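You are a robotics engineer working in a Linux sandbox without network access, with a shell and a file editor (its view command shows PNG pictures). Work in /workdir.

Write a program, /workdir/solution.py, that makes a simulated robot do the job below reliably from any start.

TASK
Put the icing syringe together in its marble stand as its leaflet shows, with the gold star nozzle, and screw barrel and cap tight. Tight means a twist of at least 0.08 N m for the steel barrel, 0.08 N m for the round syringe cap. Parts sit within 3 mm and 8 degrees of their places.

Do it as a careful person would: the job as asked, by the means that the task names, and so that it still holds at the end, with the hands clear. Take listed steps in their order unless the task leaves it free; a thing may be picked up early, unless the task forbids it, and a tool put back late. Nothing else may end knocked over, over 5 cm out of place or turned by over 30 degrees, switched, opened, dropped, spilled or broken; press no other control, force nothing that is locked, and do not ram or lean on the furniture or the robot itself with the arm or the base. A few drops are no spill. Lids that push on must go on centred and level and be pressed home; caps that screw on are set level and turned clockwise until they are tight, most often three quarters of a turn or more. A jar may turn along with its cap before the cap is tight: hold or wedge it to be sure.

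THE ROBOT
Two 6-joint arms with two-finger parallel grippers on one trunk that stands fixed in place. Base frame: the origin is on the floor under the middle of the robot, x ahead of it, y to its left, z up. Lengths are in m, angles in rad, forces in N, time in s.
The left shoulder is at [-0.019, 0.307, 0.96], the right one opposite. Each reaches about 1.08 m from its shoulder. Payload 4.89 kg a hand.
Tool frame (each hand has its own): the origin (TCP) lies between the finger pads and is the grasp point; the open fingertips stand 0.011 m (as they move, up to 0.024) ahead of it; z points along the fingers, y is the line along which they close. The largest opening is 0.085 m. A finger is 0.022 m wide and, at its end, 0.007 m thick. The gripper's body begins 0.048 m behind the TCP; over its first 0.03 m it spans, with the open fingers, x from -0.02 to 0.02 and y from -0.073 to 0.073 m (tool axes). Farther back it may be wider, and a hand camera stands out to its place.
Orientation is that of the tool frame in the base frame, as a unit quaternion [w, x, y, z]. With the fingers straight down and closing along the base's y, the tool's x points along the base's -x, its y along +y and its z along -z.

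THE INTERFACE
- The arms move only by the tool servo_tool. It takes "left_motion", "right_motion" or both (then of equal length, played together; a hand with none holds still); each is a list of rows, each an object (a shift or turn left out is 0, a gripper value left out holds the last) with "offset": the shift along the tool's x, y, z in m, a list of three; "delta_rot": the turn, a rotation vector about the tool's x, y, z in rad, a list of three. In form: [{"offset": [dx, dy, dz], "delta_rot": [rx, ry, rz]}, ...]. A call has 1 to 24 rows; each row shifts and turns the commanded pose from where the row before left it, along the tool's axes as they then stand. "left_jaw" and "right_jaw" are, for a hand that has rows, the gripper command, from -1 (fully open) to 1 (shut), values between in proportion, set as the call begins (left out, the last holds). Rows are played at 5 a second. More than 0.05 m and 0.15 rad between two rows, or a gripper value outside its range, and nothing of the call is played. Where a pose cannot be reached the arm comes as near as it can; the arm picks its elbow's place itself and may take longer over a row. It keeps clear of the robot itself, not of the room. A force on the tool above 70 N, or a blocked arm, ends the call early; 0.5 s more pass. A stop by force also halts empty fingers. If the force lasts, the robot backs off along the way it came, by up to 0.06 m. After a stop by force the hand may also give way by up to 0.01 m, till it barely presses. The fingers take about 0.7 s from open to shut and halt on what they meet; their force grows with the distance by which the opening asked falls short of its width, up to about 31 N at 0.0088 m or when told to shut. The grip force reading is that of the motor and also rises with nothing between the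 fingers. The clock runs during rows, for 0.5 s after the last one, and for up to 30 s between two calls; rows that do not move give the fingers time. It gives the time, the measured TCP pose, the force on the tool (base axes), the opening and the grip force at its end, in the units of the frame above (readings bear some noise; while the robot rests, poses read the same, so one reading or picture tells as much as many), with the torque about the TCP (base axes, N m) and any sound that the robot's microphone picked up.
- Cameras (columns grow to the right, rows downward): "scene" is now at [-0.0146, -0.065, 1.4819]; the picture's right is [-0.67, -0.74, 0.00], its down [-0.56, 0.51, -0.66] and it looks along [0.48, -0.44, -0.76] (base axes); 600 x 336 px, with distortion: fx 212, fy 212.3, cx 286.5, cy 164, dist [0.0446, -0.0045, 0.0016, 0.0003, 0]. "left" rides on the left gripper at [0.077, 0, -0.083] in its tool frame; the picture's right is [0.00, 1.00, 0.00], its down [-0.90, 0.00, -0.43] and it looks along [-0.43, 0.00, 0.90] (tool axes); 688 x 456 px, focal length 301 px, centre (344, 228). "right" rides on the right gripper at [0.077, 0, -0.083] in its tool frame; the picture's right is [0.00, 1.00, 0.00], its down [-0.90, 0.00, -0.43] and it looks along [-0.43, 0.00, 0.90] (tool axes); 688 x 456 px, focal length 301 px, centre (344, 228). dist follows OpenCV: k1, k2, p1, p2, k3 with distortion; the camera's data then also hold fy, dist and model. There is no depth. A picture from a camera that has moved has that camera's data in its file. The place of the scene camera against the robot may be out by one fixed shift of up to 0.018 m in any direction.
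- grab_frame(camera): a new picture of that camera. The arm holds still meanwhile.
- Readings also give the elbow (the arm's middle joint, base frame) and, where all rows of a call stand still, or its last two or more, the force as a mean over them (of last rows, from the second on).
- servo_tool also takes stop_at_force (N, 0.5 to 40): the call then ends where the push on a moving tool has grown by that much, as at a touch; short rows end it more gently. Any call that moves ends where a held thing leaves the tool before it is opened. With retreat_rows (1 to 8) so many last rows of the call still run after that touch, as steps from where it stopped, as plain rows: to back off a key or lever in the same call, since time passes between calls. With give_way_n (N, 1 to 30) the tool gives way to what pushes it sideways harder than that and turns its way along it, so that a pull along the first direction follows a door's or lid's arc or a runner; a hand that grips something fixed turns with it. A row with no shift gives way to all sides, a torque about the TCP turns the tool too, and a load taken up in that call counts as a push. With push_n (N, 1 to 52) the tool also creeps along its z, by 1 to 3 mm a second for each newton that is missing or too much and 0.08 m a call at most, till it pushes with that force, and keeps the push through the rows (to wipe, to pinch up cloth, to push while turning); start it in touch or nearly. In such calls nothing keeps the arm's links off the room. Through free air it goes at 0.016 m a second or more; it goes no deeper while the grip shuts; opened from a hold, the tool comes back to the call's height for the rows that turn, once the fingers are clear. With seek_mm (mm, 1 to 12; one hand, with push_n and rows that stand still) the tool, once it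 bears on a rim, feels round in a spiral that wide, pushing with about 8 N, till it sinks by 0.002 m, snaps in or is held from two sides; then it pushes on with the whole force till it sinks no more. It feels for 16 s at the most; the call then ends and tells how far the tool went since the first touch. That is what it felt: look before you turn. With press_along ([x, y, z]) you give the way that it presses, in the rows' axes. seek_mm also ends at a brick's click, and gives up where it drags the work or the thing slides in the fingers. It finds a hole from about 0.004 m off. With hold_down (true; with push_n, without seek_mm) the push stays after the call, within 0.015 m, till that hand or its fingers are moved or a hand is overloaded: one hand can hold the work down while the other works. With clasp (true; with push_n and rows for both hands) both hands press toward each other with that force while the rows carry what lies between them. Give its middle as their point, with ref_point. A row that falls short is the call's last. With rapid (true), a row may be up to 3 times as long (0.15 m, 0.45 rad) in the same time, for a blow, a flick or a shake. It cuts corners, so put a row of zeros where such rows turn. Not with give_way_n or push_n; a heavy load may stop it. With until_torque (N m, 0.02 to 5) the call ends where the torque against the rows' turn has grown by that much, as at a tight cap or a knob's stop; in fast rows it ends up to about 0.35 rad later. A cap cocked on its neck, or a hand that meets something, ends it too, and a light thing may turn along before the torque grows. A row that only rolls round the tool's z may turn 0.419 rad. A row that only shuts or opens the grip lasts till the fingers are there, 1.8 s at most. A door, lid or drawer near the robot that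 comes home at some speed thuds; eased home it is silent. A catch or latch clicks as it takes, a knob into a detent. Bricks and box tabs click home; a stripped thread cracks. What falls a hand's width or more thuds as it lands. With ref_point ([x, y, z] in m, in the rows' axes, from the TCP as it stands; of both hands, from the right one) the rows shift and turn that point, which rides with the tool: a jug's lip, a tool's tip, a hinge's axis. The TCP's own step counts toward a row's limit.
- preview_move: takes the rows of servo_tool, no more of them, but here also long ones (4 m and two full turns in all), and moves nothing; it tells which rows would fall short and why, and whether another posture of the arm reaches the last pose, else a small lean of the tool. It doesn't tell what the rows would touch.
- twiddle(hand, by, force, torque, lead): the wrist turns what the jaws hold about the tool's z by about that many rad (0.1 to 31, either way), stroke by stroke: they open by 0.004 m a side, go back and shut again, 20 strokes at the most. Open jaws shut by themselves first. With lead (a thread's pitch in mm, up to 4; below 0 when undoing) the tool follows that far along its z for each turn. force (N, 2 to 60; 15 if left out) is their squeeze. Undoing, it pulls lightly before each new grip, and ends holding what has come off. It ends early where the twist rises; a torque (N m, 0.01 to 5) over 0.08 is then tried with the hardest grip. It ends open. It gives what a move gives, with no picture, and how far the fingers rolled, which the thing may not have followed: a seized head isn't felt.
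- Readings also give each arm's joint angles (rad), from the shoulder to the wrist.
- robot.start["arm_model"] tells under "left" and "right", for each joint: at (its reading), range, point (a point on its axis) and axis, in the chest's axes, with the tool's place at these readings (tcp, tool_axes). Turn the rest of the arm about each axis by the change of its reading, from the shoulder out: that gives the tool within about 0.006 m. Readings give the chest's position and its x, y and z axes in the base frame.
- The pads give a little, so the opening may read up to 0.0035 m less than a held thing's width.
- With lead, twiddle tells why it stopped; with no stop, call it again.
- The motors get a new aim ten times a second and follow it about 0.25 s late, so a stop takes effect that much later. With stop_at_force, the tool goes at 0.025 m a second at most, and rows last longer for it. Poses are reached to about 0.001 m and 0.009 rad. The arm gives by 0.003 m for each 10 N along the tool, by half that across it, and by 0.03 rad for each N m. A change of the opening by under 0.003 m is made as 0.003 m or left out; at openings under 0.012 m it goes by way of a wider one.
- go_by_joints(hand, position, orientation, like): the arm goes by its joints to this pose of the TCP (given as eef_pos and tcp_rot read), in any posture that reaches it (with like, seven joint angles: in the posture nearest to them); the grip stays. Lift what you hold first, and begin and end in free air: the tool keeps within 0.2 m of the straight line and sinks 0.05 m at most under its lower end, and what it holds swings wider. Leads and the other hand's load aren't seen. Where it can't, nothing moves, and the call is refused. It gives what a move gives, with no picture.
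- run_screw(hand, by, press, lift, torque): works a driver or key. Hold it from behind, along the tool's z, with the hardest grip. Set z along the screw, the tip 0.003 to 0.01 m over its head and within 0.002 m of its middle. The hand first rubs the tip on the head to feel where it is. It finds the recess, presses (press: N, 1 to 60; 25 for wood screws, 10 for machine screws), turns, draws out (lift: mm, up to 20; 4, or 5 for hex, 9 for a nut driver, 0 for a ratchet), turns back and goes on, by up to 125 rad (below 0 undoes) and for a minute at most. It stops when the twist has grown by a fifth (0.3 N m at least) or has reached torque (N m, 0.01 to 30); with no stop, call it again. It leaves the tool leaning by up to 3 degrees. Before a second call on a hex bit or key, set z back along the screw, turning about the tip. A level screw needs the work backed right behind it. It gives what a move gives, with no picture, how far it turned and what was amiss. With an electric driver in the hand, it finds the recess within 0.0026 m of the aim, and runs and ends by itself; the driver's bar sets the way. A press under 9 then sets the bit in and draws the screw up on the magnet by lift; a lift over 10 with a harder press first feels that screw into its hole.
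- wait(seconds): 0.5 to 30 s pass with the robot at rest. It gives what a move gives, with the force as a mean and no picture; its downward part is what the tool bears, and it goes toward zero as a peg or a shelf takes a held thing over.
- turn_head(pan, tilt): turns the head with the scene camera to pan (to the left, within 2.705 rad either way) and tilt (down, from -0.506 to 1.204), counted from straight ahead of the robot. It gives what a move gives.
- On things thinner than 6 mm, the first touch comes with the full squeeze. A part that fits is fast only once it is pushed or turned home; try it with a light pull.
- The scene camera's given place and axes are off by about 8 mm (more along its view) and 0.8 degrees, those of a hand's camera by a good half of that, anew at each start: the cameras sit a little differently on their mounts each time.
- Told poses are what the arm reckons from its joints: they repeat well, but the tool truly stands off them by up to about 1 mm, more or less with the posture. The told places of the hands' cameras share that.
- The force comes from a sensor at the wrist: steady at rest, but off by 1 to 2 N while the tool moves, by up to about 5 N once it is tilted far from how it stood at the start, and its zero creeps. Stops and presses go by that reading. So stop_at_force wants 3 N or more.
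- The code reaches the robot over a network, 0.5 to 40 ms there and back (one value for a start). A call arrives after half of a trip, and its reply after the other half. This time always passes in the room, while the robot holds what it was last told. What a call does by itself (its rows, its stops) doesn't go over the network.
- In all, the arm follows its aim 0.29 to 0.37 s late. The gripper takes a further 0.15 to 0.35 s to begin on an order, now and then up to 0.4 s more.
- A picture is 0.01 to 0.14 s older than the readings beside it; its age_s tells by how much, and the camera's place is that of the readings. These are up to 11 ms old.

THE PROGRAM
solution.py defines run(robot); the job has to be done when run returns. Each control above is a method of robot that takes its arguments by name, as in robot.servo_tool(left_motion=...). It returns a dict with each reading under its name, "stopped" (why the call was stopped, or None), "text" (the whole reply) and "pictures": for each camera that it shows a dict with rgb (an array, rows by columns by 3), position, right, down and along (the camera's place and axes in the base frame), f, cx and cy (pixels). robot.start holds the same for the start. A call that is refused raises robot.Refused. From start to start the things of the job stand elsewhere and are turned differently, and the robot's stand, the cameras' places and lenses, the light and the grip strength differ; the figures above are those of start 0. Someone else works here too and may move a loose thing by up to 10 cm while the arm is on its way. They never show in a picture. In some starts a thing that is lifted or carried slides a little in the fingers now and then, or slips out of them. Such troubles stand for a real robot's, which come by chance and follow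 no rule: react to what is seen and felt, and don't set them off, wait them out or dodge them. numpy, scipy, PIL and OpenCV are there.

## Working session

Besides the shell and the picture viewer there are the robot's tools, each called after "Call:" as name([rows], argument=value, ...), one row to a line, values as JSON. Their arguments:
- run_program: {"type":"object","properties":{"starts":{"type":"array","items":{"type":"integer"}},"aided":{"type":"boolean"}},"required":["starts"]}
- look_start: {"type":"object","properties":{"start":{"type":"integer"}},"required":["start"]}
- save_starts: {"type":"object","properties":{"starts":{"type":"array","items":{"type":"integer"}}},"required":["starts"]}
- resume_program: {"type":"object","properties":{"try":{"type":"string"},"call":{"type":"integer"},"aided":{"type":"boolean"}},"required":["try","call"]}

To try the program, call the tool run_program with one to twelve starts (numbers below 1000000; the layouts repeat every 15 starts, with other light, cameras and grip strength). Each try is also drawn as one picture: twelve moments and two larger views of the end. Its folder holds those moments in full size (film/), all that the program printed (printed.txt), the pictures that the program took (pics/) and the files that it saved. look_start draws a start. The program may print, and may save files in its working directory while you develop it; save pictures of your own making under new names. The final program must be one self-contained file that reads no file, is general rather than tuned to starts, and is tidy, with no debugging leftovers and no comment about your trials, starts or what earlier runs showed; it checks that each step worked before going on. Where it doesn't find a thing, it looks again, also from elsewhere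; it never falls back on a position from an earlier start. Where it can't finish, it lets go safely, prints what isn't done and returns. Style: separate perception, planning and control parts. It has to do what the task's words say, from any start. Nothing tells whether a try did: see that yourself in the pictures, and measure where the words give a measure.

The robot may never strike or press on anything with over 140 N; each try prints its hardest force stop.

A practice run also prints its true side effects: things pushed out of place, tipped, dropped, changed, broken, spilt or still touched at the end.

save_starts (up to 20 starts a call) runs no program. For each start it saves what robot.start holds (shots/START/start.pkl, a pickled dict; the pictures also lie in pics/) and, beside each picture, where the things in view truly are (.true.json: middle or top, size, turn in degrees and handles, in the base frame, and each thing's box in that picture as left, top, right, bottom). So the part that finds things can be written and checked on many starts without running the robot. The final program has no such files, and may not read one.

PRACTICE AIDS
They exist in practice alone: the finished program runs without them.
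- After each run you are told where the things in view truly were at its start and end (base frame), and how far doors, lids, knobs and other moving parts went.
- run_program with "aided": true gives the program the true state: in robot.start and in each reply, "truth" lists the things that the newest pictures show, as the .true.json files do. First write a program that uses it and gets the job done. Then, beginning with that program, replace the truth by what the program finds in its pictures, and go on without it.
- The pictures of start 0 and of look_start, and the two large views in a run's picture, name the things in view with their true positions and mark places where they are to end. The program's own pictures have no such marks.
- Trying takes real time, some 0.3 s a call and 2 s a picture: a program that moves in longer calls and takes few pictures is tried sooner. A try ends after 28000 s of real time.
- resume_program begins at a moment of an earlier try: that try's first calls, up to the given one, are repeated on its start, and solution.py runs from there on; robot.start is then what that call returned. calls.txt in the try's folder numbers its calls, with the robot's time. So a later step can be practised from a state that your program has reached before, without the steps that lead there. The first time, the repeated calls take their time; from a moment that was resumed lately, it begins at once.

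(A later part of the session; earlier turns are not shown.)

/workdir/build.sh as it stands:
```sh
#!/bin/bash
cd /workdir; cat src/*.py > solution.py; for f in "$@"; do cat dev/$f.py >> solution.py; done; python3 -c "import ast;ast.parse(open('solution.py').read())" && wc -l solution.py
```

```bash
cd /workdir && cat src/25_fit.py src/28_scene.py src/15_shapes.py
```

```text
RESTING = np.array([0.02, 0.02, 1e-5, 1e-4, 1e-4, 0.5])
LOOSE = np.array([0.01, 0.01, 0.01, 0.2, 0.2, 0.2])
SEATED = np.array([0.002, 0.002, 0.003, 1e-4, 1e-4, 0.05])
ACROSS_SIGHT = np.array([0.005, 0.005, 1e-5, 1e-4, 1e-4, 1e-4])
IN_HAND = np.array([0.004, 0.001, 0.004, 0.003, 0.01, 0.003])


@dataclass(eq=False)
class Sighting:
    """A part at a pose. spread tells how far a fit may shift and turn it along the given axes."""
    part: Part
    pose: np.ndarray
    spread: np.ndarray = field(default_factory=lambda: RESTING)
    axes: np.ndarray = field(default_factory=lambda: np.eye(3))
    score: float = 0.0

    @property
    def middle(self):
        return self.part.middle(self.pose)

    @property
    def tilt(self):
        return np.arccos(np.clip(self.pose[2, 2], -1, 1))

    def share_inside(self, other):
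        """How much of the part lies well inside the other's hull."""
        points = carry(invert(other.pose) @ self.pose, self.part.centres)
        depths = -np.max(points @ other.part.hull[:, :3].T + other.part.hull[:, 3], 1)
        return np.average(depths > 0.003, weights=self.part.areas)

    def is_possible(self, others):
        """Not in the table, nor in another part, unless it has dropped into the stand's socket."""
        over_socket = any(other.part is STAND and np.linalg.norm((self.middle - other.middle)[:2]) < 0.02
                          for other in others) and self.middle[2] > TABLE_Z + STAND.length
        return carry(self.pose, self.part.centres)[:, 2].min() > TABLE_Z - 0.004 and (over_socket or not any(
            max(self.share_inside(other), other.share_inside(self)) > 0.1 for other in others))

    def faces_toward(self, view):
        """The faces that are turned to the camera, in the camera's frame, and which they are."""
        local = invert(view.pose) @ self.pose
        front = np.sum((invert(local)[:3, 3] - self.part.centres) * self.part.normals, 1) > 0
        return carry(local, self.part.faces[front]), front


def first_hits(rays, faces):
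    """For each ray, the multiple of it at which it first meets one of the faces."""
    if not len(faces):
        return np.full(len(rays), np.inf)
    walls = np.cross(faces, np.roll(faces, -1, 1))
    inside = (np.float32(rays) @ np.float32(walls.transpose(1, 2, 0)) <= 0).all(0)
    ray, face = np.nonzero(inside)
    normals = face_normals(faces)
    hits = np.full(len(rays), np.inf)
    np.minimum.at(hits, ray, np.sum(normals * faces[:, 0], 1)[face] / np.sum(rays[ray] * normals[face], 1))
    return hits


def unhidden(points, view, sighting, others):
    """Which of the sighting's points, given in the camera's frame, the picture can show."""
    seen = (points[:, 2] > 0.03) & (sample(view.clear, view.pixels(points)[None])[0] > 0.99)
    eye = view.pose[:3, 3]
    sight = unit(sighting.middle - eye)
    for other in [sighting] + [other for other in others if other.part is not sighting.part]:
        room = other.part.radius + other.part.length / 2 + sighting.part.radius + sighting.part.length / 2
        if np.linalg.norm(np.cross(other.middle - eye, sight)) < room:
            seen[seen] = first_hits(points[seen], other.faces_toward(view)[0]) > 0.994
    return seen


def find_edges(sighting, view, reach, others):
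    """Looks up to reach pixels to both sides of the part's edges for their match in the picture.

    Returns points on the edges in the camera's frame, the edges' normals in the picture, how far
    along those the matches lie, how clear they are and which edges belong to the outline.
    """
    part = sighting.part
    faces, front = sighting.faces_toward(view)
    facing = front[part.sides]
    chosen = np.flatnonzero((facing[:, 0] != facing[:, 1]) | (part.creases & facing[:, 0]))
    ends = carry(invert(view.pose) @ sighting.pose, part.edges[chosen])
    seen = unhidden(ends.mean(1), view, sighting, others)
    if not seen.any():
        return None
    chosen, ends = chosen[seen], ends[seen]
    points, stretch = ends.mean(1), np.diff(view.pixels(ends), axis=1)[:, 0]
    pixels, along = view.pixels(points), unit(stretch)
    normals = along[:, ::-1] * [1, -1]
    ahead, behind = (np.isfinite(first_hits(view.rays(pixels + way * normals), faces)) for way in (0.7, -0.7))
    normals[ahead & ~behind] *= -1
    outline = ahead != behind

    steps = np.arange(-reach - 2, reach + 2.1, 0.5)
    line = pixels[:, None] + steps[:, None] * normals[:, None]
    shades = sum(sample(view.shades, line + way * along[:, None]) for way in (-1.5, 0, 1.5)) / 3
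    slope = shades[:, 5:-3] - shades[:, 3:-5]
    grey = slope.mean(-1, keepdims=True)
    strength = np.sqrt(grey[..., 0] ** 2 + 2 * np.sum((slope - grey) ** 2, -1))
    material = part.materials[part.sides[chosen, np.argmax(facing[chosen], 1)]]
    likeness = sample(view.materials, line)[np.arange(len(line)), :, material]
    border = np.where(outline[:, None], 0.1 + likeness[:, :-8] * (1 - likeness[:, 8:]), 1)
    peaks = np.zeros_like(strength, bool)
    peaks[:, 1:-1] = (strength[:, 1:-1] >= strength[:, :-2]) & (strength[:, 1:-1] > strength[:, 2:])
    merit = peaks * np.sqrt(strength) * border * np.exp(-0.5 * (steps[4:-4] / reach) ** 2)
    merit *= sample(view.clear, line[:, 4:-4]) > 0.99
    rows, best = np.arange(len(line)), np.clip(merit.argmax(1), 1, merit.shape[1] - 2)
    before, peak, after = (strength[rows, best + way] for way in (-1, 0, 1))
    offsets = steps[4:-4][best] + np.clip(0.25 * (after - before) / (2 * peak - before - after + 1e-9), -0.3, 0.3)
    clarity = ramp(peak, 0.012, 0.05) * (merit[rows, best] > 0)
    lengths = np.minimum(np.linalg.norm(stretch, axis=1), 16)
    lengths *= outline | (part.breadths[chosen] * view.focal / points[:, 2] > 3)  # finer ones blur together
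    return points, normals, offsets, clarity, lengths, outline


def refine(sightings, views, reaches=(10, 5, 3, 2), others=(), mount=False, rigid=False):
    """Moves the parts, and with mount the camera too, till their edges lie on the pictures'.

    With rigid, all the parts move as the first one does.
    """
    leaders = [0 if rigid else number for number in range(len(sightings))]
    spread = np.concatenate([sighting.spread for sighting in sightings]
                            + [MOUNT_SPREAD / 2 if mount else np.full(6, 1e-9)])
    moved = np.zeros(len(spread))
    for reach in reaches:
        pivots = [frame(sighting.middle, sighting.axes) for sighting in sightings]
        slopes, misses, weights = [np.zeros((0, len(spread)))], [[]], [[]]
        for (number, sighting), view in itertools.product(zip(leaders, sightings), views):
            edges = find_edges(sighting, view, reach, [*others, *sightings])
            if edges is None:
                continue
            points, normals, offsets, clarity, lengths, outline = edges
            pull = np.column_stack([normals, -np.sum(normals * points[:, :2], 1) / points[:, 2]])
            pull *= view.focal / points[:, 2:]
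            pivot = invert(view.pose) @ pivots[number]
            axes, lever = pivot[:3, :3], points - pivot[:3, 3]
            slope = np.zeros((len(points), len(spread)))
            slope[:, 6 * number:6 * number + 6] = np.hstack([pull @ axes, np.cross(lever, pull) @ axes])
            slope[:, -6:] = -np.hstack([pull, np.cross(points, pull)])
            slopes.append(slope * spread)
            misses.append(offsets)
            weights.append(clarity * lengths / 8 * np.where(outline, 1, 0.7 if reach <= 3 else 0.1))
        slopes, misses, weights = map(np.concatenate, (slopes, misses, weights))
        change = np.zeros(len(spread))
        for tolerance in reach * np.array([1, 0.5, 0.3, 0.3]):
            weighted = slopes.T * weights / (1 + ((misses - slopes @ change) / tolerance) ** 2)
            change = np.linalg.solve(weighted @ slopes + np.eye(len(spread)), weighted @ misses - moved)
        moved += change
        *changes, mount_change = (change * spread).reshape(-1, 6)
        for number, sighting in zip(leaders, sightings):
            sighting.pose = pivots[number] @ nudge(changes[number]) @ invert(pivots[number]) @ sighting.pose
        views[0].camera.error = views[0].camera.error + mount_change


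def agreement(sighting, views, others=()):
    """From 0 to 1: how well the pictures bear out the part's edges and colours. None if unseen."""
    part, sums = sighting.part, np.zeros((6, 2))
    for view in views:
        edges = find_edges(sighting, view, 3, others)
        if edges is None:
            continue
        _, _, offsets, clarity, lengths, outline = edges
        matched = clarity * ramp(np.abs(offsets), 1.8, 0.8)
        sums[0] += [matched @ (lengths * outline), lengths @ outline]
        sums[1] += [matched @ lengths, lengths.sum()]
        faces, front = sighting.faces_toward(view)
        points = faces.mean(1)
        areas = -np.sum(face_normals(faces) * points, 1) * part.areas[front] / points[:, 2] ** 3
        areas *= unhidden(points, view, sighting, others)
        materials = part.materials[front]
        likeness = sample(view.materials, view.pixels(points)[None])[0, np.arange(len(points)), materials]
        np.add.at(sums, 2 + materials, np.column_stack([likeness * areas, areas]))
    if sums[1, 1] < 60:
        return None
    shares = sums[:, 0] / np.maximum(sums[:, 1], 1e-9)
    return shares[:2].mean() * np.sqrt(shares[2:][sums[2:, 1] > 0].min(initial=1))


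def likeliest(sightings):
    return max(filter(None, sightings), key=lambda sighting: sighting.score, default=None)


def locate(sighting, views, shifts, others=()):
    """The best of the fits that start from the sighting, shifted along its axes in each way."""
    fits = [replace(sighting, pose=shifted(sighting.pose, sighting.axes @ shift)) for shift in shifts]
    for fit in fits:
        refine([fit], views, (6, 4, 3, 2), others)
        fit.score = agreement(fit, views, others) or 0.0
    return max(fits, key=lambda fit: fit.score - 8 * np.linalg.norm(fit.middle - sighting.middle))


class Volume:
    """The pictures' materials, fused on level layers over the table."""
    LAYER = 0.008
    LEVELS = TABLE_Z + LAYER * np.arange(26)

    def __init__(self, views, grid):
        self.views, self.grid = views, grid
        masked = [view.materials * view.clear[..., None] for view in views]
        shares, counts = [], []
        for height in self.LEVELS:
            count = sum(view.flatten(view.clear, grid, height) for view in views)
            total = sum(view.flatten(image, grid, height) for view, image in zip(views, masked))
            shares.append(np.moveaxis(total, -1, 0) / (count + 0.2))
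            counts.append(count)
        self.shares, self.counts = np.array(shares), np.array(counts)

    def candidates(self, part, tilt, support, floor):
        """The places where the part, resting at this tilt, would best explain the colours over the floor."""
        random = np.random.default_rng(0)
        groups = [np.flatnonzero(part.materials == material) for material in np.unique(part.materials)]
        faces = np.concatenate([random.choice(group, 40, p=part.areas[group] / part.areas[group].sum())
                                for group in groups])
        period = 2 * np.pi if tilt % 180 else part.spin_period
        yaws = np.arange(0, period + 0.01, np.radians(10))
        margin, size = 20, self.grid.size
        scores = np.zeros((len(yaws), size - 2 * margin, size - 2 * margin), np.float32)
        sharp = self.shares ** 3 * (self.LEVELS[:, None, None, None] >= floor)
        for score, yaw in zip(scores, yaws):
            pose = part.resting(tilt, np.zeros(2), yaw, support - TABLE_Z)
            centres, normals = carry(pose, part.centres[faces]), part.normals[faces] @ pose[:3, :3].T
            outer = (np.sum(part.normals[faces, :2] * part.centres[faces, :2], 1) > -1e-4) & (np.abs(normals[:, 2]) < 0.8)
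            for points, materials, weight in (
                    (centres - 0.002 * normals, part.materials[faces], 1 / len(faces)),
                    ((centres + 0.012 * unit(normals * [1, 1, 0]))[outer], part.materials[faces][outer], -1 / outer.sum())):
                cells = np.round(points / [self.grid.step, self.grid.step, self.LAYER]).astype(int)
                for (i, j, layer), material in zip(cells + [margin, margin, 0], materials):
                    score += weight * sharp[min(layer, len(sharp) - 1), material, i:i + len(score), j:j + len(score)]
        best, found = scores.max(0), []
        peaks = np.argwhere((best == ndimage.maximum_filter(best, 7)) & (best > 0.5 * best.max()) & (best > 0.12))
        for i, j in sorted(peaks, key=lambda cell: -best[tuple(cell)])[:4]:
            middle = self.grid.points[i + margin, j + margin]
            for extra in (0, np.pi / 9, -np.pi / 9) if part is COLLAR and not tilt % 180 else (0,):
                pose = part.resting(tilt, middle, yaws[scores[:, i, j].argmax()] + extra, support)
                found.append(Sighting(part, pose))
        return found


def table_area(volume):
    """The cells where bare table was seen, and those within the table's outline."""
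    bare = ndimage.binary_opening(volume.shares[0, TABLE] * volume.counts[0] > 0.7, iterations=2)
    labels, count = ndimage.label(bare)
    sizes = np.bincount(labels.ravel())[1:]
    bare = np.isin(labels, 1 + np.flatnonzero(sizes > 0.1 * sizes.max(initial=0)))
    outline = np.zeros(bare.shape, np.uint8)
    if count:
        cv2.fillConvexPoly(outline, cv2.convexHull(cv2.findNonZero(np.uint8(bare))), 1)
    return bare, outline > 0


def work_centre(picture, tool, gap, spot):
    """The middle of the bare table round the pink parts, if that spot is table and they show."""
    view, grid = View(picture, Camera(), tool, gap), Grid.around([0.7, 0], 2.0, 0.005)
    learn_table_colour([view], spot)
    flat = view.flatten(view.materials * view.clear[..., None], grid, TABLE_Z + 0.015)
    labels, count = ndimage.label(ndimage.binary_opening(ndimage.binary_fill_holes(flat[..., PINK] > 0.5), iterations=2))
    places = []
    for label in range(1, count + 1):
        blob = labels == label
        ring = ndimage.binary_dilation(blob, iterations=6) & ~ndimage.binary_dilation(blob, iterations=3)
        if 0.0012 < blob.sum() * grid.step ** 2 < 0.007 and flat[ring, TABLE].mean() > 0.45:
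            places.append(grid.points[blob].mean(0))
    if not places:
        return None
    near = np.linalg.norm(grid.points - np.median(places, 0), axis=-1) < 0.3
    return grid.points[near & (flat[..., TABLE] > 0.5)].mean(0)


def detect(part, volume, others, occupied, fallen=False):
    """The sighting of the part that the pictures bear out best, or None.

    occupied tells up to which height each cell is known to be taken by other things.
    A part that may have fallen is looked for on top of things and leaning against them instead.
    """
    ways = [(tilt, 0.0, RESTING) for tilt in part.rests]
    if fallen:
        ways = [(tilt, height, LOOSE) for tilt in part.rests for height in (0.018, 0.035, 0.05, 0.064)]
        ways += [(tilt, height, LOOSE) for tilt in (25, 48, 70, 112, 133, 155) for height in (0.0, 0.04)]
    floor, found = np.where(table_area(volume)[1], occupied, np.inf), []
    for tilt, height, spread in ways:
        for sighting in volume.candidates(part, tilt, TABLE_Z + height, floor):
            sighting.spread = spread
            refine([sighting], volume.views, others=others)
            if sighting.is_possible(others):
                sighting.score = (agreement(sighting, volume.views, others) or 0.0) - 0.06 * (spread is LOOSE)
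                found.append(sighting)
    return likeliest(found)


def clutter_heights(volume, sightings, points):
    """How high other things than the parts may stand in each cell.

    A place is taken as filled unless some picture shows the table through it. Pictures can't
    bound large things in that way, so those are cut down to the triangulated points on them.
    """
    grid, votes = volume.grid, []
    for view in volume.views:
        faces = [carry(view.pose, sighting.faces_toward(view)[0]) for sighting in sightings]
        usable = view.clear * ~view.cover([face for group in faces for face in group], 3)
        votes.append(np.stack([view.materials[..., TABLE] * usable, usable], -1))
    heights, filled = np.zeros((grid.size,) * 2), True
    for height in np.arange(0.006, 0.3, 0.008):
        table, total = np.moveaxis(sum(view.flatten(vote, grid, TABLE_Z + height)
                                       for view, vote in zip(volume.views, votes)), -1, 0)
        filled = filled & (table < 0.7) & (total > (1.5 if height < 0.1 else -1))
        heights[filled] = height + 0.004
    heights = ndimage.grey_closing(ndimage.grey_opening(heights, 3), 3)
    bound = 0.1 * ndimage.binary_erosion(table_area(volume)[1], iterations=3)
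    points = points[(points[:, 2] > TABLE_Z + 0.05) & (points[:, 2] < TABLE_Z + 0.3)]
    neighbours = np.sum(np.linalg.norm(points[:, None] - points, axis=-1) < 0.03, 1)
    for point in points[neighbours > 3]:
        distance = np.linalg.norm(grid.points - point[:2], axis=-1)
        bound = np.maximum(bound, point[2] - TABLE_Z + 0.03 - 1.3 * distance)
    return TABLE_Z + np.minimum(heights, bound)


def rim_gleam(pose, end, view):
    """How much the far rim of this end (0 or 1) of the lying barrel outshines both its sides.

    A chamfer there faces upward and catches the light, while a flat rim mirrors the table.
    Gives None if the rim is not in sight.
    """
    centre, outward = pose[:3, 3] + end * BARREL.length * pose[:3, 2], (2 * end - 1) * pose[:3, 2]
    sight = unit(view.pose[:3, 3] - centre)
    far = unit(outward * (sight @ outward) - sight)
    angles = np.linspace(-0.7, 0.7, 15)[:, None, None]
    spokes = np.cos(angles) * far + np.sin(angles) * np.cross(outward, far)
    pixels = view.project(centre + np.arange(0.012, 0.027, 0.00025)[:, None] * spokes)
    if sight @ outward < 0.3 or sample(view.clear, pixels).min() < 0.99:
        return None
    shades = sample(view.shades, pixels).mean(-1)
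    inner, outer = np.minimum.accumulate(shades, 1), np.minimum.accumulate(shades[:, ::-1], 1)[:, ::-1]
    return np.mean(np.max(shades - np.maximum(inner, outer), 1))


def gripper_boxes(gap):
    """The hand as boxes in the tool frame, each given by its lowest and highest corner."""
    tip, half = tip_reach(gap), gap / 2
    finger = np.array([[[-0.011, half, tip - 0.038], [0.011, half + 0.007, tip]],
                       [[-0.011, half, tip - 0.038], [0.011, half + 0.014, tip - 0.007]],
                       [[-0.014, half, -0.05], [0.014, half + 0.022, tip - 0.030]],
                       [[-0.02, min(half, 0.02), -0.09], [0.02, half + 0.033, tip - 0.050]]])
    body = [[[-0.02, -0.04, -0.105], [0.02, 0.04, -0.048]],
            [[-0.04, -0.04, -0.14], [0.04, 0.04, -0.085]],
            [[-0.058, -0.02, -0.125], [-0.03, 0.02, -0.085]],
            [[0.04, -0.018, -0.12], [0.102, 0.018, -0.083]]]
    return np.concatenate([finger, np.sort(finger * [1, -1, 1], axis=1), body])


def box_faces(boxes):
    """The six sides of each box, as quadrilaterals that face outward."""
    picks = np.array(list(itertools.product((0, 1), repeat=3)))
    corners = boxes[:, picks, [0, 1, 2]]
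    sides = [[0, 1, 3, 2], [4, 6, 7, 5], [0, 4, 5, 1], [2, 3, 7, 6], [0, 2, 6, 4], [1, 5, 7, 3]]
    return corners[:, sides].reshape(-1, 4, 3)


def face_normals(faces):
    return unit(np.cross(faces[:, 2] - faces[:, 0], faces[:, 3] - faces[:, 1]))


TABLE, PINK, GOLD, GREY = range(4)
SPOKES = np.radians(np.arange(0, 360, 10))
ROUND = np.ones(len(SPOKES))
HEXAGON = 1 / np.cos(SPOKES % (np.pi / 3) - np.pi / 6)
SLAB = 1 / np.maximum(np.abs(np.cos(SPOKES)) / 1.2, np.abs(np.sin(SPOKES)))


@dataclass(eq=False)
class Part:
    """A part as a mesh round its z axis, with its foot at the origin as it sits in the syringe.

    profile: a closed loop of (half width, height, outline, material of the next band), in mm.
    rests: its tilt, in degrees, for each way in which it can lie on a flat top.
    grips: (height on the axis, how far the fingertips reach past it), the best one first.
    width: what the fingers span when they hold it.
    seat: height of its foot over the table once it has been set in place.
    fall: how far it may be left to slide into its seat.
    thread: how far it sinks from there as it is screwed tight.
    """
    name: str
    profile: list
    rests: list
    grips: list = field(default_factory=list)
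    width: float = 0.0
    seat: float = 0.0
    fall: float = 0.0
    thread: float = 0.0
    spin_period: float = 0.0

    def __post_init__(self):
        rings, materials = [], []
        for (r, z, outline, material), (r2, z2, outline2, _) in zip(
                self.profile, self.profile[1:] + self.profile[:1]):
            for share in np.arange(0, 1, 1 / max(np.ceil(abs(z2 - z) / 12), 1)):
                radii = (1 - share) * r * outline + share * r2 * outline2
                rings.append(radii[:, None] * heading(SPOKES) + (z + share * (z2 - z)) * UP)
                materials.append(material)
        mesh = np.array(rings) / 1000
        beside, above = np.roll(mesh, -1, 1), np.roll(mesh, -1, 0)
        self.faces = np.stack([mesh, beside, np.roll(beside, -1, 0), above], 2).reshape(-1, 4, 3)
        self.materials = np.repeat(materials, len(SPOKES))
        self.normals, self.centres = face_normals(self.faces), self.faces.mean(1)
        self.areas = np.linalg.norm(np.cross(self.faces[:, 2] - self.faces[:, 0],
                                             self.faces[:, 3] - self.faces[:, 1]), axis=1) / 2
        self.edges = np.concatenate([self.faces[:, [0, 1]], self.faces[:, [0, 3]]])
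        index = np.arange(len(self.faces)).reshape(-1, len(SPOKES))
        self.sides = np.stack([np.tile(index.ravel(), 2),
                               np.append(np.roll(index, 1, 0), np.roll(index, 1, 1))], 1)
        self.creases = np.prod(self.normals[self.sides], 1).sum(1) < 0.8
        self.breadths = np.linalg.norm(self.faces[:, 3] - self.faces[:, 0], axis=1)[self.sides].max(1)
        self.hull = ConvexHull(mesh.reshape(-1, 3)).equations
        self.length = mesh[..., 2].max()
        self.radius = np.hypot(mesh[..., 0], mesh[..., 1]).max()

    def resting(self, tilt, middle, yaw=0.0, support=TABLE_Z):
        """Its frame when it touches the support at this tilt, with its middle over the given point."""
        rotation = yawed(yaw) @ turn([np.radians(tilt), 0, 0])
        position = np.asarray(middle[:2]) - rotation[:2, 2] * self.length / 2
        return frame([*position, support - np.min(self.faces @ rotation[2])], rotation)

    def middle(self, pose):
        return pose[..., :3, 3] + pose[..., :3, 2] * self.length / 2


STAND = Part("stand",
             [(16, 0, ROUND, GREY), (50, 0, SLAB, GREY), (50, 50, SLAB, GREY),
              (29.25, 50, HEXAGON, GREY), (26.75, 47.5, HEXAGON, GREY),
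              (26.75, 36, HEXAGON, GREY), (16, 36, ROUND, GREY)],
             rests=[0], spin_period=np.pi)
COLLAR = Part("collar",
              [(12.5, 0, ROUND, PINK), (26, 0, HEXAGON, PINK), (26, 28, HEXAGON, PINK),
               (23.3, 28, ROUND, PINK), (22.5, 26, ROUND, PINK), (22.5, 4, ROUND, PINK),
               (12.5, 4, ROUND, PINK)],
              rests=[0, 90, 180],
              grips=[(0.02, 0.006), (0.014, 0.008), (0.008, 0.006)], width=0.052,
              seat=0.036, fall=0.007, spin_period=np.pi / 3)
NOZZLE = Part("star nozzle",
              [(0.5, 0, ROUND, GOLD), (5, 0, ROUND, GOLD), (10.7, 24, ROUND, GOLD),
               (14.3, 27.5, ROUND, GOLD), (14.8, 39, ROUND, GOLD), (13, 39, ROUND, GOLD)],
              rests=[0, 71, 180],
              grips=[(0.033, 0.007), (0.033, 0.004)], width=0.0295, seat=0.012, fall=0.036)
THREADED_END = [(19.4, 0), (20.3, 0)] + [(21.9 - 1.3 * (n % 2), 2.7 + 1.5 * n) for n in range(7)]
BARREL = Part("barrel",
              [(r, z, ROUND, GREY) for r, z in THREADED_END]
              + [(r, 105 - z, ROUND, GREY) for r, z in reversed(THREADED_END)],
              rests=[0, 90],
              grips=[(0.055, 0.013), (0.068, 0.013), (0.088, 0.018)], width=0.044,
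              seat=0.045, thread=0.0047)
PLUNGER = Part("plunger",
               [(0.5, 0, ROUND, GREY), (18.3, 0, ROUND, GREY), (18.7, 10, ROUND, GREY),
                (4.5, 10, ROUND, GREY), (4.5, 118, ROUND, PINK), (7.8, 118, ROUND, PINK),
                (7.8, 134, ROUND, PINK), (5.2, 138, ROUND, PINK), (0.5, 138, ROUND, PINK)],
               rests=[0, 95],
               grips=[(0.128, 0.014), (0.127, 0.005)], width=0.0155, seat=0.051)
CAP = Part("cap",
           [(22.7, 0, ROUND, PINK), (27, 0, ROUND, PINK), (27, 16, ROUND, PINK),
            (25.3, 19, ROUND, PINK), (9, 19, ROUND, PINK), (9.2, 15, ROUND, PINK),
            (22.7, 15, ROUND, PINK)],
           rests=[0, 90, 180],
           grips=[(0.01, 0.007), (0.012, 0.004)], width=0.053, seat=0.136, thread=0.0045)
ASSEMBLY = [COLLAR, NOZZLE, BARREL, PLUNGER, CAP]
```

```bash
cd /workdir && ./build.sh debug
```

```text
1727 solution.py
```

Call:
run_program(starts=[32,34,37,38,39,40,41,42,43,44], aided=true)

```text
start 32: the program ran to its end; ended at 534 s after 287 calls; force stops 0; side effects: none; picture: runs/016_start32/film.png
truly, at the start (base frame, m): marble syringe stand middle [0.676, 0.025, 0.765], turned 132.0 degrees; six-sided collar middle [0.535, 0.097, 0.754], turned 128.0 degrees; star nozzle middle [0.681, 0.261, 0.759], turned -81.0 degrees; plunger middle [0.866, 0.042, 0.809], turned -31.0 degrees; steel barrel middle [0.85, -0.078, 0.762], turned 37.0 degrees; round syringe cap middle [0.497, -0.016, 0.749], turned -143.0 degrees; plain nozzle middle [0.633, 0.194, 0.767], turned -45.0 degrees; nozzle block middle [0.612, 0.173, 0.758], turned -45.0 degrees; hulled strawberry middle [0.803, -0.287, 0.761], turned -45.0 degrees; hulled strawberry middle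 [0.846, -0.245, 0.761], turned 165.0 degrees; icing syringe leaflet middle [0.903, 0.25, 0.873], turned -48.0 degrees; hulled strawberry middle [0.841, -0.325, 0.761], turned 25.0 degrees
truly, at the end (base frame, m): marble syringe stand middle [0.676, 0.025, 0.765], turned 131.0 degrees; six-sided collar middle [0.676, 0.025, 0.79], turned 69.0 degrees; star nozzle middle [0.676, 0.025, 0.771], turned -105.0 degrees; plunger middle [0.676, 0.025, 0.86], turned -31.0 degrees; steel barrel middle [0.676, 0.025, 0.833], turned 110.0 degrees; round syringe cap middle [0.676, 0.025, 0.881], turned 41.0 degrees; plain nozzle middle [0.633, 0.194, 0.767], turned -45.0 degrees; nozzle block middle [0.612, 0.173, 0.758], turned -45.0 degrees; icing syringe leaflet middle [0.903, 0.25, 0.873], turned -48.0 degrees; hulled strawberry middle [0.846, -0.245, 0.761], turned 165.0 degrees; hulled strawberry middle [0.803, -0.287, 0.761], turned -45.0 degrees
Looking again: the cap is no longer where it was.
The syringe is assembled; barrel and cap are tight.

start 34: the program ran to its end; ended at 628 s after 431 calls; force stops 0; side effects: none; picture: runs/016_start34/film.png
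truly, at the start (base frame, m): marble syringe stand middle [0.81, -0.008, 0.765], turned -36.0 degrees; six-sided collar middle [0.617, 0.063, 0.754], turned -87.0 degrees; star nozzle middle [0.774, 0.154, 0.759], turned -35.0 degrees; plunger middle [0.884, 0.07, 0.809], turned -75.0 degrees; steel barrel middle [0.547, -0.027, 0.762], turned 106.0 degrees; round syringe cap middle [0.877, -0.108, 0.749], turned 112.0 degrees; hulled strawberry middle [0.874, -0.287, 0.761], turned -45.0 degrees; plain nozzle middle [0.704, 0.194, 0.767], turned -45.0 degrees; nozzle block middle [0.682, 0.173, 0.758], turned -45.0 degrees; hulled strawberry middle [0.916, -0.245, 0.761], turned 165.0 degrees; hulled strawberry middle [0.912, -0.325, 0.761], turned 25.0 degrees; strawberry plate middle [0.933, -0.304, 0.744], turned -45.0 degrees; hulled strawberry middle [0.955, -0.283, 0.761], turned -125.0 degrees; hulled strawberry middle [0.95, -0.363, 0.761], turned 95.0 degrees; hulled strawberry middle [0.993, -0.321, 0.761], turned -55.0 degrees
truly, at the end (base frame, m): marble syringe stand middle [0.81, -0.008, 0.765], turned -36.0 degrees; six-sided collar middle [0.81, -0.008, 0.79], turned -96.0 degrees; star nozzle middle [0.809, -0.009, 0.771], turned -44.0 degrees; plunger middle [0.884, 0.07, 0.809], turned -75.0 degrees; steel barrel middle [0.885, -0.076, 0.762], turned -59.0 degrees; round syringe cap middle [0.871, -0.171, 0.749], turned 127.0 degrees; hulled strawberry middle [0.916, -0.245, 0.761], turned 165.0 degrees; hulled strawberry middle [0.874, -0.287, 0.761], turned -45.0 degrees; hulled strawberry middle [0.955, -0.283, 0.761], turned -125.0 degrees; small red velvet cake middle [1.064, -0.187, 0.787], turned -45.0 degrees; hulled strawberry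 middle [0.912, -0.325, 0.761], turned 25.0 degrees; strawberry plate middle [0.933, -0.304, 0.744], turned -45.0 degrees; hulled strawberry middle [0.993, -0.321, 0.761], turned -55.0 degrees; hulled strawberry middle [0.95, -0.363, 0.761], turned 95.0 degrees; icing syringe leaflet middle [0.97, 0.205, 0.873], turned -43.0 degrees; plain nozzle middle [0.704, 0.194, 0.767], turned -45.0 degrees
Looking again: the barrel slipped out of the fingers.
Looking again: there is no way to take the barrel.
Looking again: there is no way to take the barrel.
Looking again: there is no way to take the barrel.
Looking again: there is no way to take the barrel.
Looking again: there is no way to take the barrel.
Looking again: there is no way to take the barrel.
Looking again: there is no way to take the barrel.
Looking again: there is no way to take the barrel.
Looking again: there is no way to take the barrel.
Looking again: there is no way to take the barrel.
Not done: barrel, plunger, cap.

start 37: the program ran to its end; ended at 401 s after 341 calls; force stops 0; side effects: none; picture: runs/016_start37/film.png
truly, at the start (base frame, m): marble syringe stand middle [0.846, -0.17, 0.765], turned 114.0 degrees; six-sided collar middle [0.618, -0.01, 0.754], turned -71.0 degrees; star nozzle middle [0.611, 0.107, 0.759], turned 128.0 degrees; plunger middle [0.871, -0.005, 0.809], turned -96.0 degrees; steel barrel middle [0.85, 0.133, 0.762], turned 125.0 degrees; round syringe cap middle [0.742, -0.056, 0.749], turned 120.0 degrees; plain nozzle middle [0.739, 0.159, 0.767], turned -45.0 degrees; nozzle block middle [0.718, 0.138, 0.758], turned -45.0 degrees; hulled strawberry middle [0.909, -0.322, 0.761], turned -45.0 degrees; hulled strawberry middle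 [0.948, -0.361, 0.761], turned 25.0 degrees; hulled strawberry middle [0.952, -0.28, 0.761], turned 165.0 degrees
truly, at the end (base frame, m): marble syringe stand middle [0.846, -0.17, 0.765], turned 114.0 degrees; six-sided collar middle [0.846, -0.17, 0.79], turned -66.0 degrees; star nozzle middle [0.63, 0.108, 0.759], turned -30.0 degrees; plunger middle [0.871, -0.005, 0.809], turned -96.0 degrees; steel barrel middle [0.85, 0.133, 0.762], turned 125.0 degrees; round syringe cap middle [0.742, -0.056, 0.749], turned 120.0 degrees; plain nozzle middle [0.739, 0.159, 0.767], turned -45.0 degrees; nozzle block middle [0.718, 0.138, 0.758], turned -45.0 degrees; icing syringe leaflet middle [1.053, 0.181, 0.873], turned -51.0 degrees; hulled strawberry middle [0.952, -0.28, 0.761], turned 165.0 degrees; hulled strawberry middle [0.909, -0.322, 0.761], turned -45.0 degrees
Looking again: the fingers did not close on the star nozzle.
Looking again: there is no way to take the star nozzle.
Looking again: there is no way to take the star nozzle.
Looking again: there is no way to take the star nozzle.
Looking again: there is no way to take the star nozzle.
Looking again: there is no way to take the star nozzle.
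Looking again: there is no way to take the star nozzle.
Looking again: there is no way to take the star nozzle.
Looking again: there is no way to take the star nozzle.
Looking again: there is no way to take the star nozzle.
Looking again: there is no way to take the star nozzle.
Not done: star nozzle, barrel, plunger, cap.

start 38: the program ran to its end; ended at 543 s after 296 calls; force stops 0; side effects: none; picture: runs/016_start38/film.png
truly, at the start (base frame, m): marble syringe stand middle [0.755, -0.04, 0.765], turned 133.0 degrees; six-sided collar middle [0.631, -0.017, 0.754], turned -138.0 degrees; star nozzle middle [0.863, -0.165, 0.759], turned 135.0 degrees; plunger middle [0.854, 0.122, 0.809], turned -117.0 degrees; steel barrel middle [0.71, -0.177, 0.762], turned 110.0 degrees; round syringe cap middle [0.91, -0.087, 0.749], turned 81.0 degrees; plain nozzle middle [0.704, 0.124, 0.767], turned -45.0 degrees; nozzle block middle [0.682, 0.103, 0.758], turned -45.0 degrees; hulled strawberry middle [0.874, -0.358, 0.761], turned -45.0 degrees; hulled strawberry middle [0.912, -0.396, 0.761], turned 25.0 degrees; hulled strawberry middle [0.916, -0.315, 0.761], turned 165.0 degrees; hulled strawberry middle [0.95, -0.434, 0.761], turned 95.0 degrees; strawberry plate middle [0.933, -0.375, 0.744], turned -45.0 degrees; hulled strawberry middle [0.955, -0.354, 0.761], turned -125.0 degrees; hulled strawberry middle [0.993, -0.392, 0.761], turned -55.0 degrees
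truly, at the end (base frame, m): marble syringe stand middle [0.755, -0.04, 0.765], turned 133.0 degrees; six-sided collar middle [0.755, -0.04, 0.79], turned -110.0 degrees; star nozzle middle [0.755, -0.041, 0.771], turned 120.0 degrees; plunger middle [0.755, -0.04, 0.86], turned -109.0 degrees; steel barrel middle [0.755, -0.04, 0.833], turned 26.0 degrees; round syringe cap middle [0.755, -0.04, 0.881], turned -64.0 degrees; plain nozzle middle [0.704, 0.124, 0.767], turned -45.0 degrees; nozzle block middle [0.682, 0.103, 0.758], turned -45.0 degrees; icing syringe leaflet middle [0.996, 0.183, 0.873], turned -43.0 degrees; hulled strawberry middle [0.916, -0.315, 0.761], turned 165.0 degrees; hulled strawberry middle [0.874, -0.358, 0.761], turned -45.0 degrees
Looking again: the collar slipped out of the fingers.
The syringe is assembled; barrel and cap are tight.

start 39: the program ran to its end; ended at 453 s after 239 calls; force stops 0; side effects: none; picture: runs/016_start39/film.png
truly, at the start (base frame, m): marble syringe stand middle [0.833, -0.052, 0.765], turned -64.0 degrees; six-sided collar middle [0.67, -0.248, 0.754], turned -69.0 degrees; star nozzle middle [0.838, -0.224, 0.759], turned 60.0 degrees; plunger middle [0.783, -0.185, 0.809], turned -113.0 degrees; steel barrel middle [0.755, -0.334, 0.762], turned -81.0 degrees; round syringe cap middle [0.575, -0.088, 0.749], turned -111.0 degrees; plain nozzle middle [0.704, 0.053, 0.767], turned -45.0 degrees; nozzle block middle [0.682, 0.032, 0.758], turned -45.0 degrees; icing syringe leaflet middle [1.007, 0.073, 0.873], turned -46.0 degrees; hulled strawberry middle [0.874, -0.428, 0.761], turned -45.0 degrees
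truly, at the end (base frame, m): marble syringe stand middle [0.833, -0.052, 0.765], turned -64.0 degrees; six-sided collar middle [0.833, -0.052, 0.79], turned -67.0 degrees; star nozzle middle [0.833, -0.052, 0.771], turned -16.0 degrees; plunger middle [0.833, -0.052, 0.86], turned -115.0 degrees; steel barrel middle [0.833, -0.052, 0.833], turned -6.0 degrees; round syringe cap middle [0.833, -0.052, 0.881], turned 58.0 degrees; plain nozzle middle [0.704, 0.053, 0.767], turned -45.0 degrees; icing syringe leaflet middle [1.007, 0.073, 0.873], turned -46.0 degrees; nozzle block middle [0.682, 0.032, 0.758], turned -45.0 degrees
The syringe is assembled; barrel and cap are tight.

start 40: the program ran to its end; ended at 463 s after 246 calls; force stops 0; side effects: none; picture: runs/016_start40/film.png
truly, at the start (base frame, m): marble syringe stand middle [0.785, -0.047, 0.765], turned 132.0 degrees; six-sided collar middle [0.533, -0.041, 0.754], turned 76.0 degrees; star nozzle middle [0.626, -0.1, 0.759], turned -89.0 degrees; plunger middle [0.611, -0.006, 0.809], turned 141.0 degrees; steel barrel middle [0.746, -0.229, 0.762], turned 56.0 degrees; round syringe cap middle [0.889, -0.144, 0.749], turned -16.0 degrees; plain nozzle middle [0.668, 0.159, 0.767], turned -45.0 degrees; nozzle block middle [0.647, 0.138, 0.758], turned -45.0 degrees; hulled strawberry middle [0.839, -0.322, 0.761], turned -45.0 degrees; hulled strawberry middle [0.877, -0.36, 0.761], turned 25.0 degrees; hulled strawberry middle [0.881, -0.28, 0.761], turned 165.0 degrees; strawberry plate middle [0.898, -0.339, 0.744], turned -45.0 degrees; icing syringe leaflet middle [0.913, 0.176, 0.873], turned -47.0 degrees; hulled strawberry middle [0.915, -0.398, 0.761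], turned 95.0 degrees; hulled strawberry middle [0.919, -0.318, 0.761], turned -125.0 degrees; hulled strawberry middle [0.958, -0.356, 0.761], turned -55.0 degrees
truly, at the end (base frame, m): marble syringe stand middle [0.785, -0.047, 0.765], turned 132.0 degrees; six-sided collar middle [0.785, -0.047, 0.79], turned 9.0 degrees; star nozzle middle [0.785, -0.046, 0.771], turned -111.0 degrees; plunger middle [0.786, -0.046, 0.86], turned 125.0 degrees; steel barrel middle [0.785, -0.047, 0.833], turned 23.0 degrees; round syringe cap middle [0.785, -0.047, 0.881], turned 173.0 degrees; icing syringe leaflet middle [0.913, 0.176, 0.873], turned -47.0 degrees; plain nozzle middle [0.668, 0.159, 0.767], turned -45.0 degrees; nozzle block middle [0.647, 0.138, 0.758], turned -45.0 degrees; hulled strawberry middle [0.881, -0.28, 0.761], turned 165.0 degrees; hulled strawberry middle [0.839, -0.322, 0.761], turned -45.0 degrees; small red velvet cake middle [1.029, -0.222, 0.787], turned -45.0 degrees; hulled strawberry middle [0.919, -0.318, 0.761], turned -125.0 degrees; hulled strawberry middle [0.877, -0.36, 0.761], turned 25.0 degrees; strawberry plate middle [0.898, -0.339, 0.744], turned -45.0 degrees
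The syringe is assembled; barrel and cap are tight.

start 41: the program ran to its end; ended at 571 s after 294 calls; force stops 0; side effects: none; picture: runs/016_start41/film.png
truly, at the start (base frame, m): marble syringe stand middle [0.746, -0.052, 0.765], turned 66.0 degrees; six-sided collar middle [0.558, 0.01, 0.754], turned 45.0 degrees; star nozzle middle [0.622, -0.093, 0.759], turned -22.0 degrees; plunger middle [0.885, -0.016, 0.809], turned -95.0 degrees; steel barrel middle [0.849, -0.213, 0.762], turned -25.0 degrees; round syringe cap middle [0.918, -0.114, 0.749], turned -54.0 degrees; plain nozzle middle [0.704, 0.124, 0.767], turned -45.0 degrees; nozzle block middle [0.682, 0.103, 0.758], turned -45.0 degrees; hulled strawberry middle [0.874, -0.357, 0.761], turned -45.0 degrees; icing syringe leaflet middle [1.023, 0.106, 0.873], turned -42.0 degrees; hulled strawberry middle [0.912, -0.396, 0.761], turned 25.0 degrees
truly, at the end (base frame, m): marble syringe stand middle [0.745, -0.054, 0.765], turned 67.0 degrees; six-sided collar middle [0.745, -0.054, 0.79], turned 124.0 degrees; star nozzle middle [0.745, -0.055, 0.771], turned -14.0 degrees; plunger middle [0.744, -0.054, 0.86], turned -100.0 degrees; steel barrel middle [0.745, -0.054, 0.833], turned 34.0 degrees; round syringe cap middle [0.745, -0.054, 0.881], turned 99.0 degrees; plain nozzle middle [0.704, 0.124, 0.767], turned -45.0 degrees; nozzle block middle [0.682, 0.103, 0.758], turned -45.0 degrees; icing syringe leaflet middle [1.023, 0.106, 0.873], turned -42.0 degrees; hulled strawberry middle [0.917, -0.315, 0.761], turned 165.0 degrees; hulled strawberry middle [0.874, -0.357, 0.761], turned -45.0 degrees
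Looking again: the collar is no longer where it was.
The syringe is assembled; barrel and cap are tight.

start 42: the program ran to its end; ended at 456 s after 242 calls; force stops 0; side effects: none; picture: runs/016_start42/film.png
truly, at the start (base frame, m): marble syringe stand middle [0.629, -0.519, 0.765], turned -155.0 degrees; six-sided collar middle [0.637, -0.4, 0.754], turned -89.0 degrees; star nozzle middle [0.514, -0.348, 0.759], turned -157.0 degrees; plunger middle [0.68, -0.668, 0.809], turned -174.0 degrees; steel barrel middle [0.469, -0.497, 0.762], turned 109.0 degrees; round syringe cap middle [0.505, -0.663, 0.749], turned 129.0 degrees; hulled strawberry middle [0.465, -0.771, 0.761], turned -90.0 degrees; hulled strawberry middle [0.525, -0.771, 0.761], turned 120.0 degrees; hulled strawberry middle [0.465, -0.825, 0.761], turned -20.0 degrees; hulled strawberry middle [0.525, -0.825, 0.761], turned -170.0 degrees; strawberry plate middle [0.495, -0.825, 0.744], turned -90.0 degrees; hulled strawberry middle [0.465, -0.879, 0.761], turned 50.0 degrees; hulled strawberry middle [0.525, -0.879, 0.761], turned -100.0 degrees; plain nozzle middle [0.685, -0.31, 0.767], turned -90.0 degrees; nozzle block middle [0.655, -0.31, 0.758], turned -90.0 degrees; small red velvet cake middle [0.67, -0.835, 0.787], turned -90.0 degrees
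truly, at the end (base frame, m): marble syringe stand middle [0.629, -0.519, 0.765], turned -155.0 degrees; six-sided collar middle [0.629, -0.519, 0.79], turned 22.0 degrees; plunger middle [0.629, -0.519, 0.86], turned -178.0 degrees; steel barrel middle [0.629, -0.519, 0.833], turned -46.0 degrees; round syringe cap middle [0.629, -0.519, 0.881], turned -53.0 degrees; icing syringe leaflet middle [0.874, -0.563, 0.873], turned -87.0 degrees; plain nozzle middle [0.685, -0.31, 0.767], turned -90.0 degrees; nozzle block middle [0.655, -0.31, 0.758], turned -90.0 degrees; hulled strawberry middle [0.525, -0.771, 0.761], turned 120.0 degrees; small red velvet cake middle [0.67, -0.835, 0.787], turned -90.0 degrees; hulled strawberry middle [0.465, -0.771, 0.761], turned -90.0 degrees; hulled strawberry middle [0.525, -0.825, 0.761], turned -170.0 degrees
The syringe is assembled; barrel and cap are tight.

start 43: the program ran to its end; ended at 435 s after 237 calls; force stops 0; side effects: none; picture: runs/016_start43/film.png
truly, at the start (base frame, m): marble syringe stand middle [0.863, -0.164, 0.765], turned 41.0 degrees; six-sided collar middle [0.518, -0.04, 0.754], turned 89.0 degrees; star nozzle middle [0.627, -0.041, 0.759], turned -17.0 degrees; plunger middle [0.725, -0.288, 0.809], turned 74.0 degrees; steel barrel middle [0.725, -0.125, 0.762], turned -167.0 degrees; round syringe cap middle [0.655, -0.219, 0.749], turned 152.0 degrees; plain nozzle middle [0.633, 0.124, 0.767], turned -45.0 degrees; nozzle block middle [0.612, 0.103, 0.758], turned -45.0 degrees; hulled strawberry middle [0.803, -0.357, 0.761], turned -45.0 degrees; hulled strawberry middle [0.842, -0.396, 0.761], turned 25.0 degrees; hulled strawberry middle [0.88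, -0.434, 0.761], turned 95.0 degrees; hulled strawberry middle [0.846, -0.315, 0.761], turned 165.0 degrees; strawberry plate middle [0.863, -0.374, 0.744], turned -45.0 degrees; hulled strawberry middle [0.884, -0.353, 0.761], turned -125.0 degrees; hulled strawberry middle [0.922, -0.391, 0.761], turned -55.0 degrees; icing syringe leaflet middle [0.931, 0.107, 0.873], turned -31.0 degrees
truly, at the end (base frame, m): marble syringe stand middle [0.863, -0.164, 0.765], turned 41.0 degrees; six-sided collar middle [0.863, -0.164, 0.79], turned 38.0 degrees; star nozzle middle [0.863, -0.163, 0.771], turned -12.0 degrees; plunger middle [0.863, -0.164, 0.86], turned 69.0 degrees; steel barrel middle [0.863, -0.164, 0.833], turned -37.0 degrees; round syringe cap middle [0.863, -0.164, 0.881], turned -2.0 degrees; hulled strawberry middle [0.846, -0.315, 0.761], turned 165.0 degrees; small red velvet cake middle [0.994, -0.258, 0.787], turned -45.0 degrees; hulled strawberry middle [0.803, -0.357, 0.761], turned -45.0 degrees; hulled strawberry middle [0.884, -0.353, 0.761], turned -125.0 degrees; hulled strawberry middle [0.842, -0.396, 0.761], turned 25.0 degrees; icing syringe leaflet middle [0.931, 0.107, 0.873], turned -31.0 degrees; strawberry plate middle [0.863, -0.374, 0.744], turned -45.0 degrees; hulled strawberry middle [0.922, -0.391, 0.761], turned -55.0 degrees; hulled strawberry middle [0.88, -0.434, 0.761], turned 95.0 degrees; plain nozzle middle [0.633, 0.124, 0.767], turned -45.0 degrees
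The syringe is assembled; barrel and cap are tight.

start 44: the program ran to its end; ended at 527 s after 291 calls; force stops 0; side effects: none; picture: runs/016_start44/film.png
truly, at the start (base frame, m): marble syringe stand middle [0.763, 0.063, 0.765], turned -4.0 degrees; six-sided collar middle [0.541, 0.054, 0.754], turned -113.0 degrees; star nozzle middle [0.66, -0.096, 0.759], turned -178.0 degrees; plunger middle [0.593, 0.0, 0.809], turned -30.0 degrees; steel barrel middle [0.967, -0.068, 0.762], turned -60.0 degrees; round syringe cap middle [0.747, -0.193, 0.749], turned 83.0 degrees; plain nozzle middle [0.704, 0.194, 0.767], turned -45.0 degrees; nozzle block middle [0.682, 0.173, 0.758], turned -45.0 degrees
truly, at the end (base frame, m): marble syringe stand middle [0.764, 0.062, 0.765], turned -5.0 degrees; six-sided collar middle [0.764, 0.062, 0.79], turned -8.0 degrees; star nozzle middle [0.764, 0.063, 0.771], turned 167.0 degrees; plunger middle [0.764, 0.063, 0.86], turned -42.0 degrees; steel barrel middle [0.764, 0.062, 0.833], turned 54.0 degrees; round syringe cap middle [0.764, 0.062, 0.881], turned -99.0 degrees; plain nozzle middle [0.704, 0.194, 0.767], turned -45.0 degrees; nozzle block middle [0.682, 0.173, 0.758], turned -45.0 degrees; icing syringe leaflet middle [1.029, 0.153, 0.873], turned -45.0 degrees
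Looking again: the collar is no longer where it was.
The syringe is assembled; barrel and cap are tight.
```

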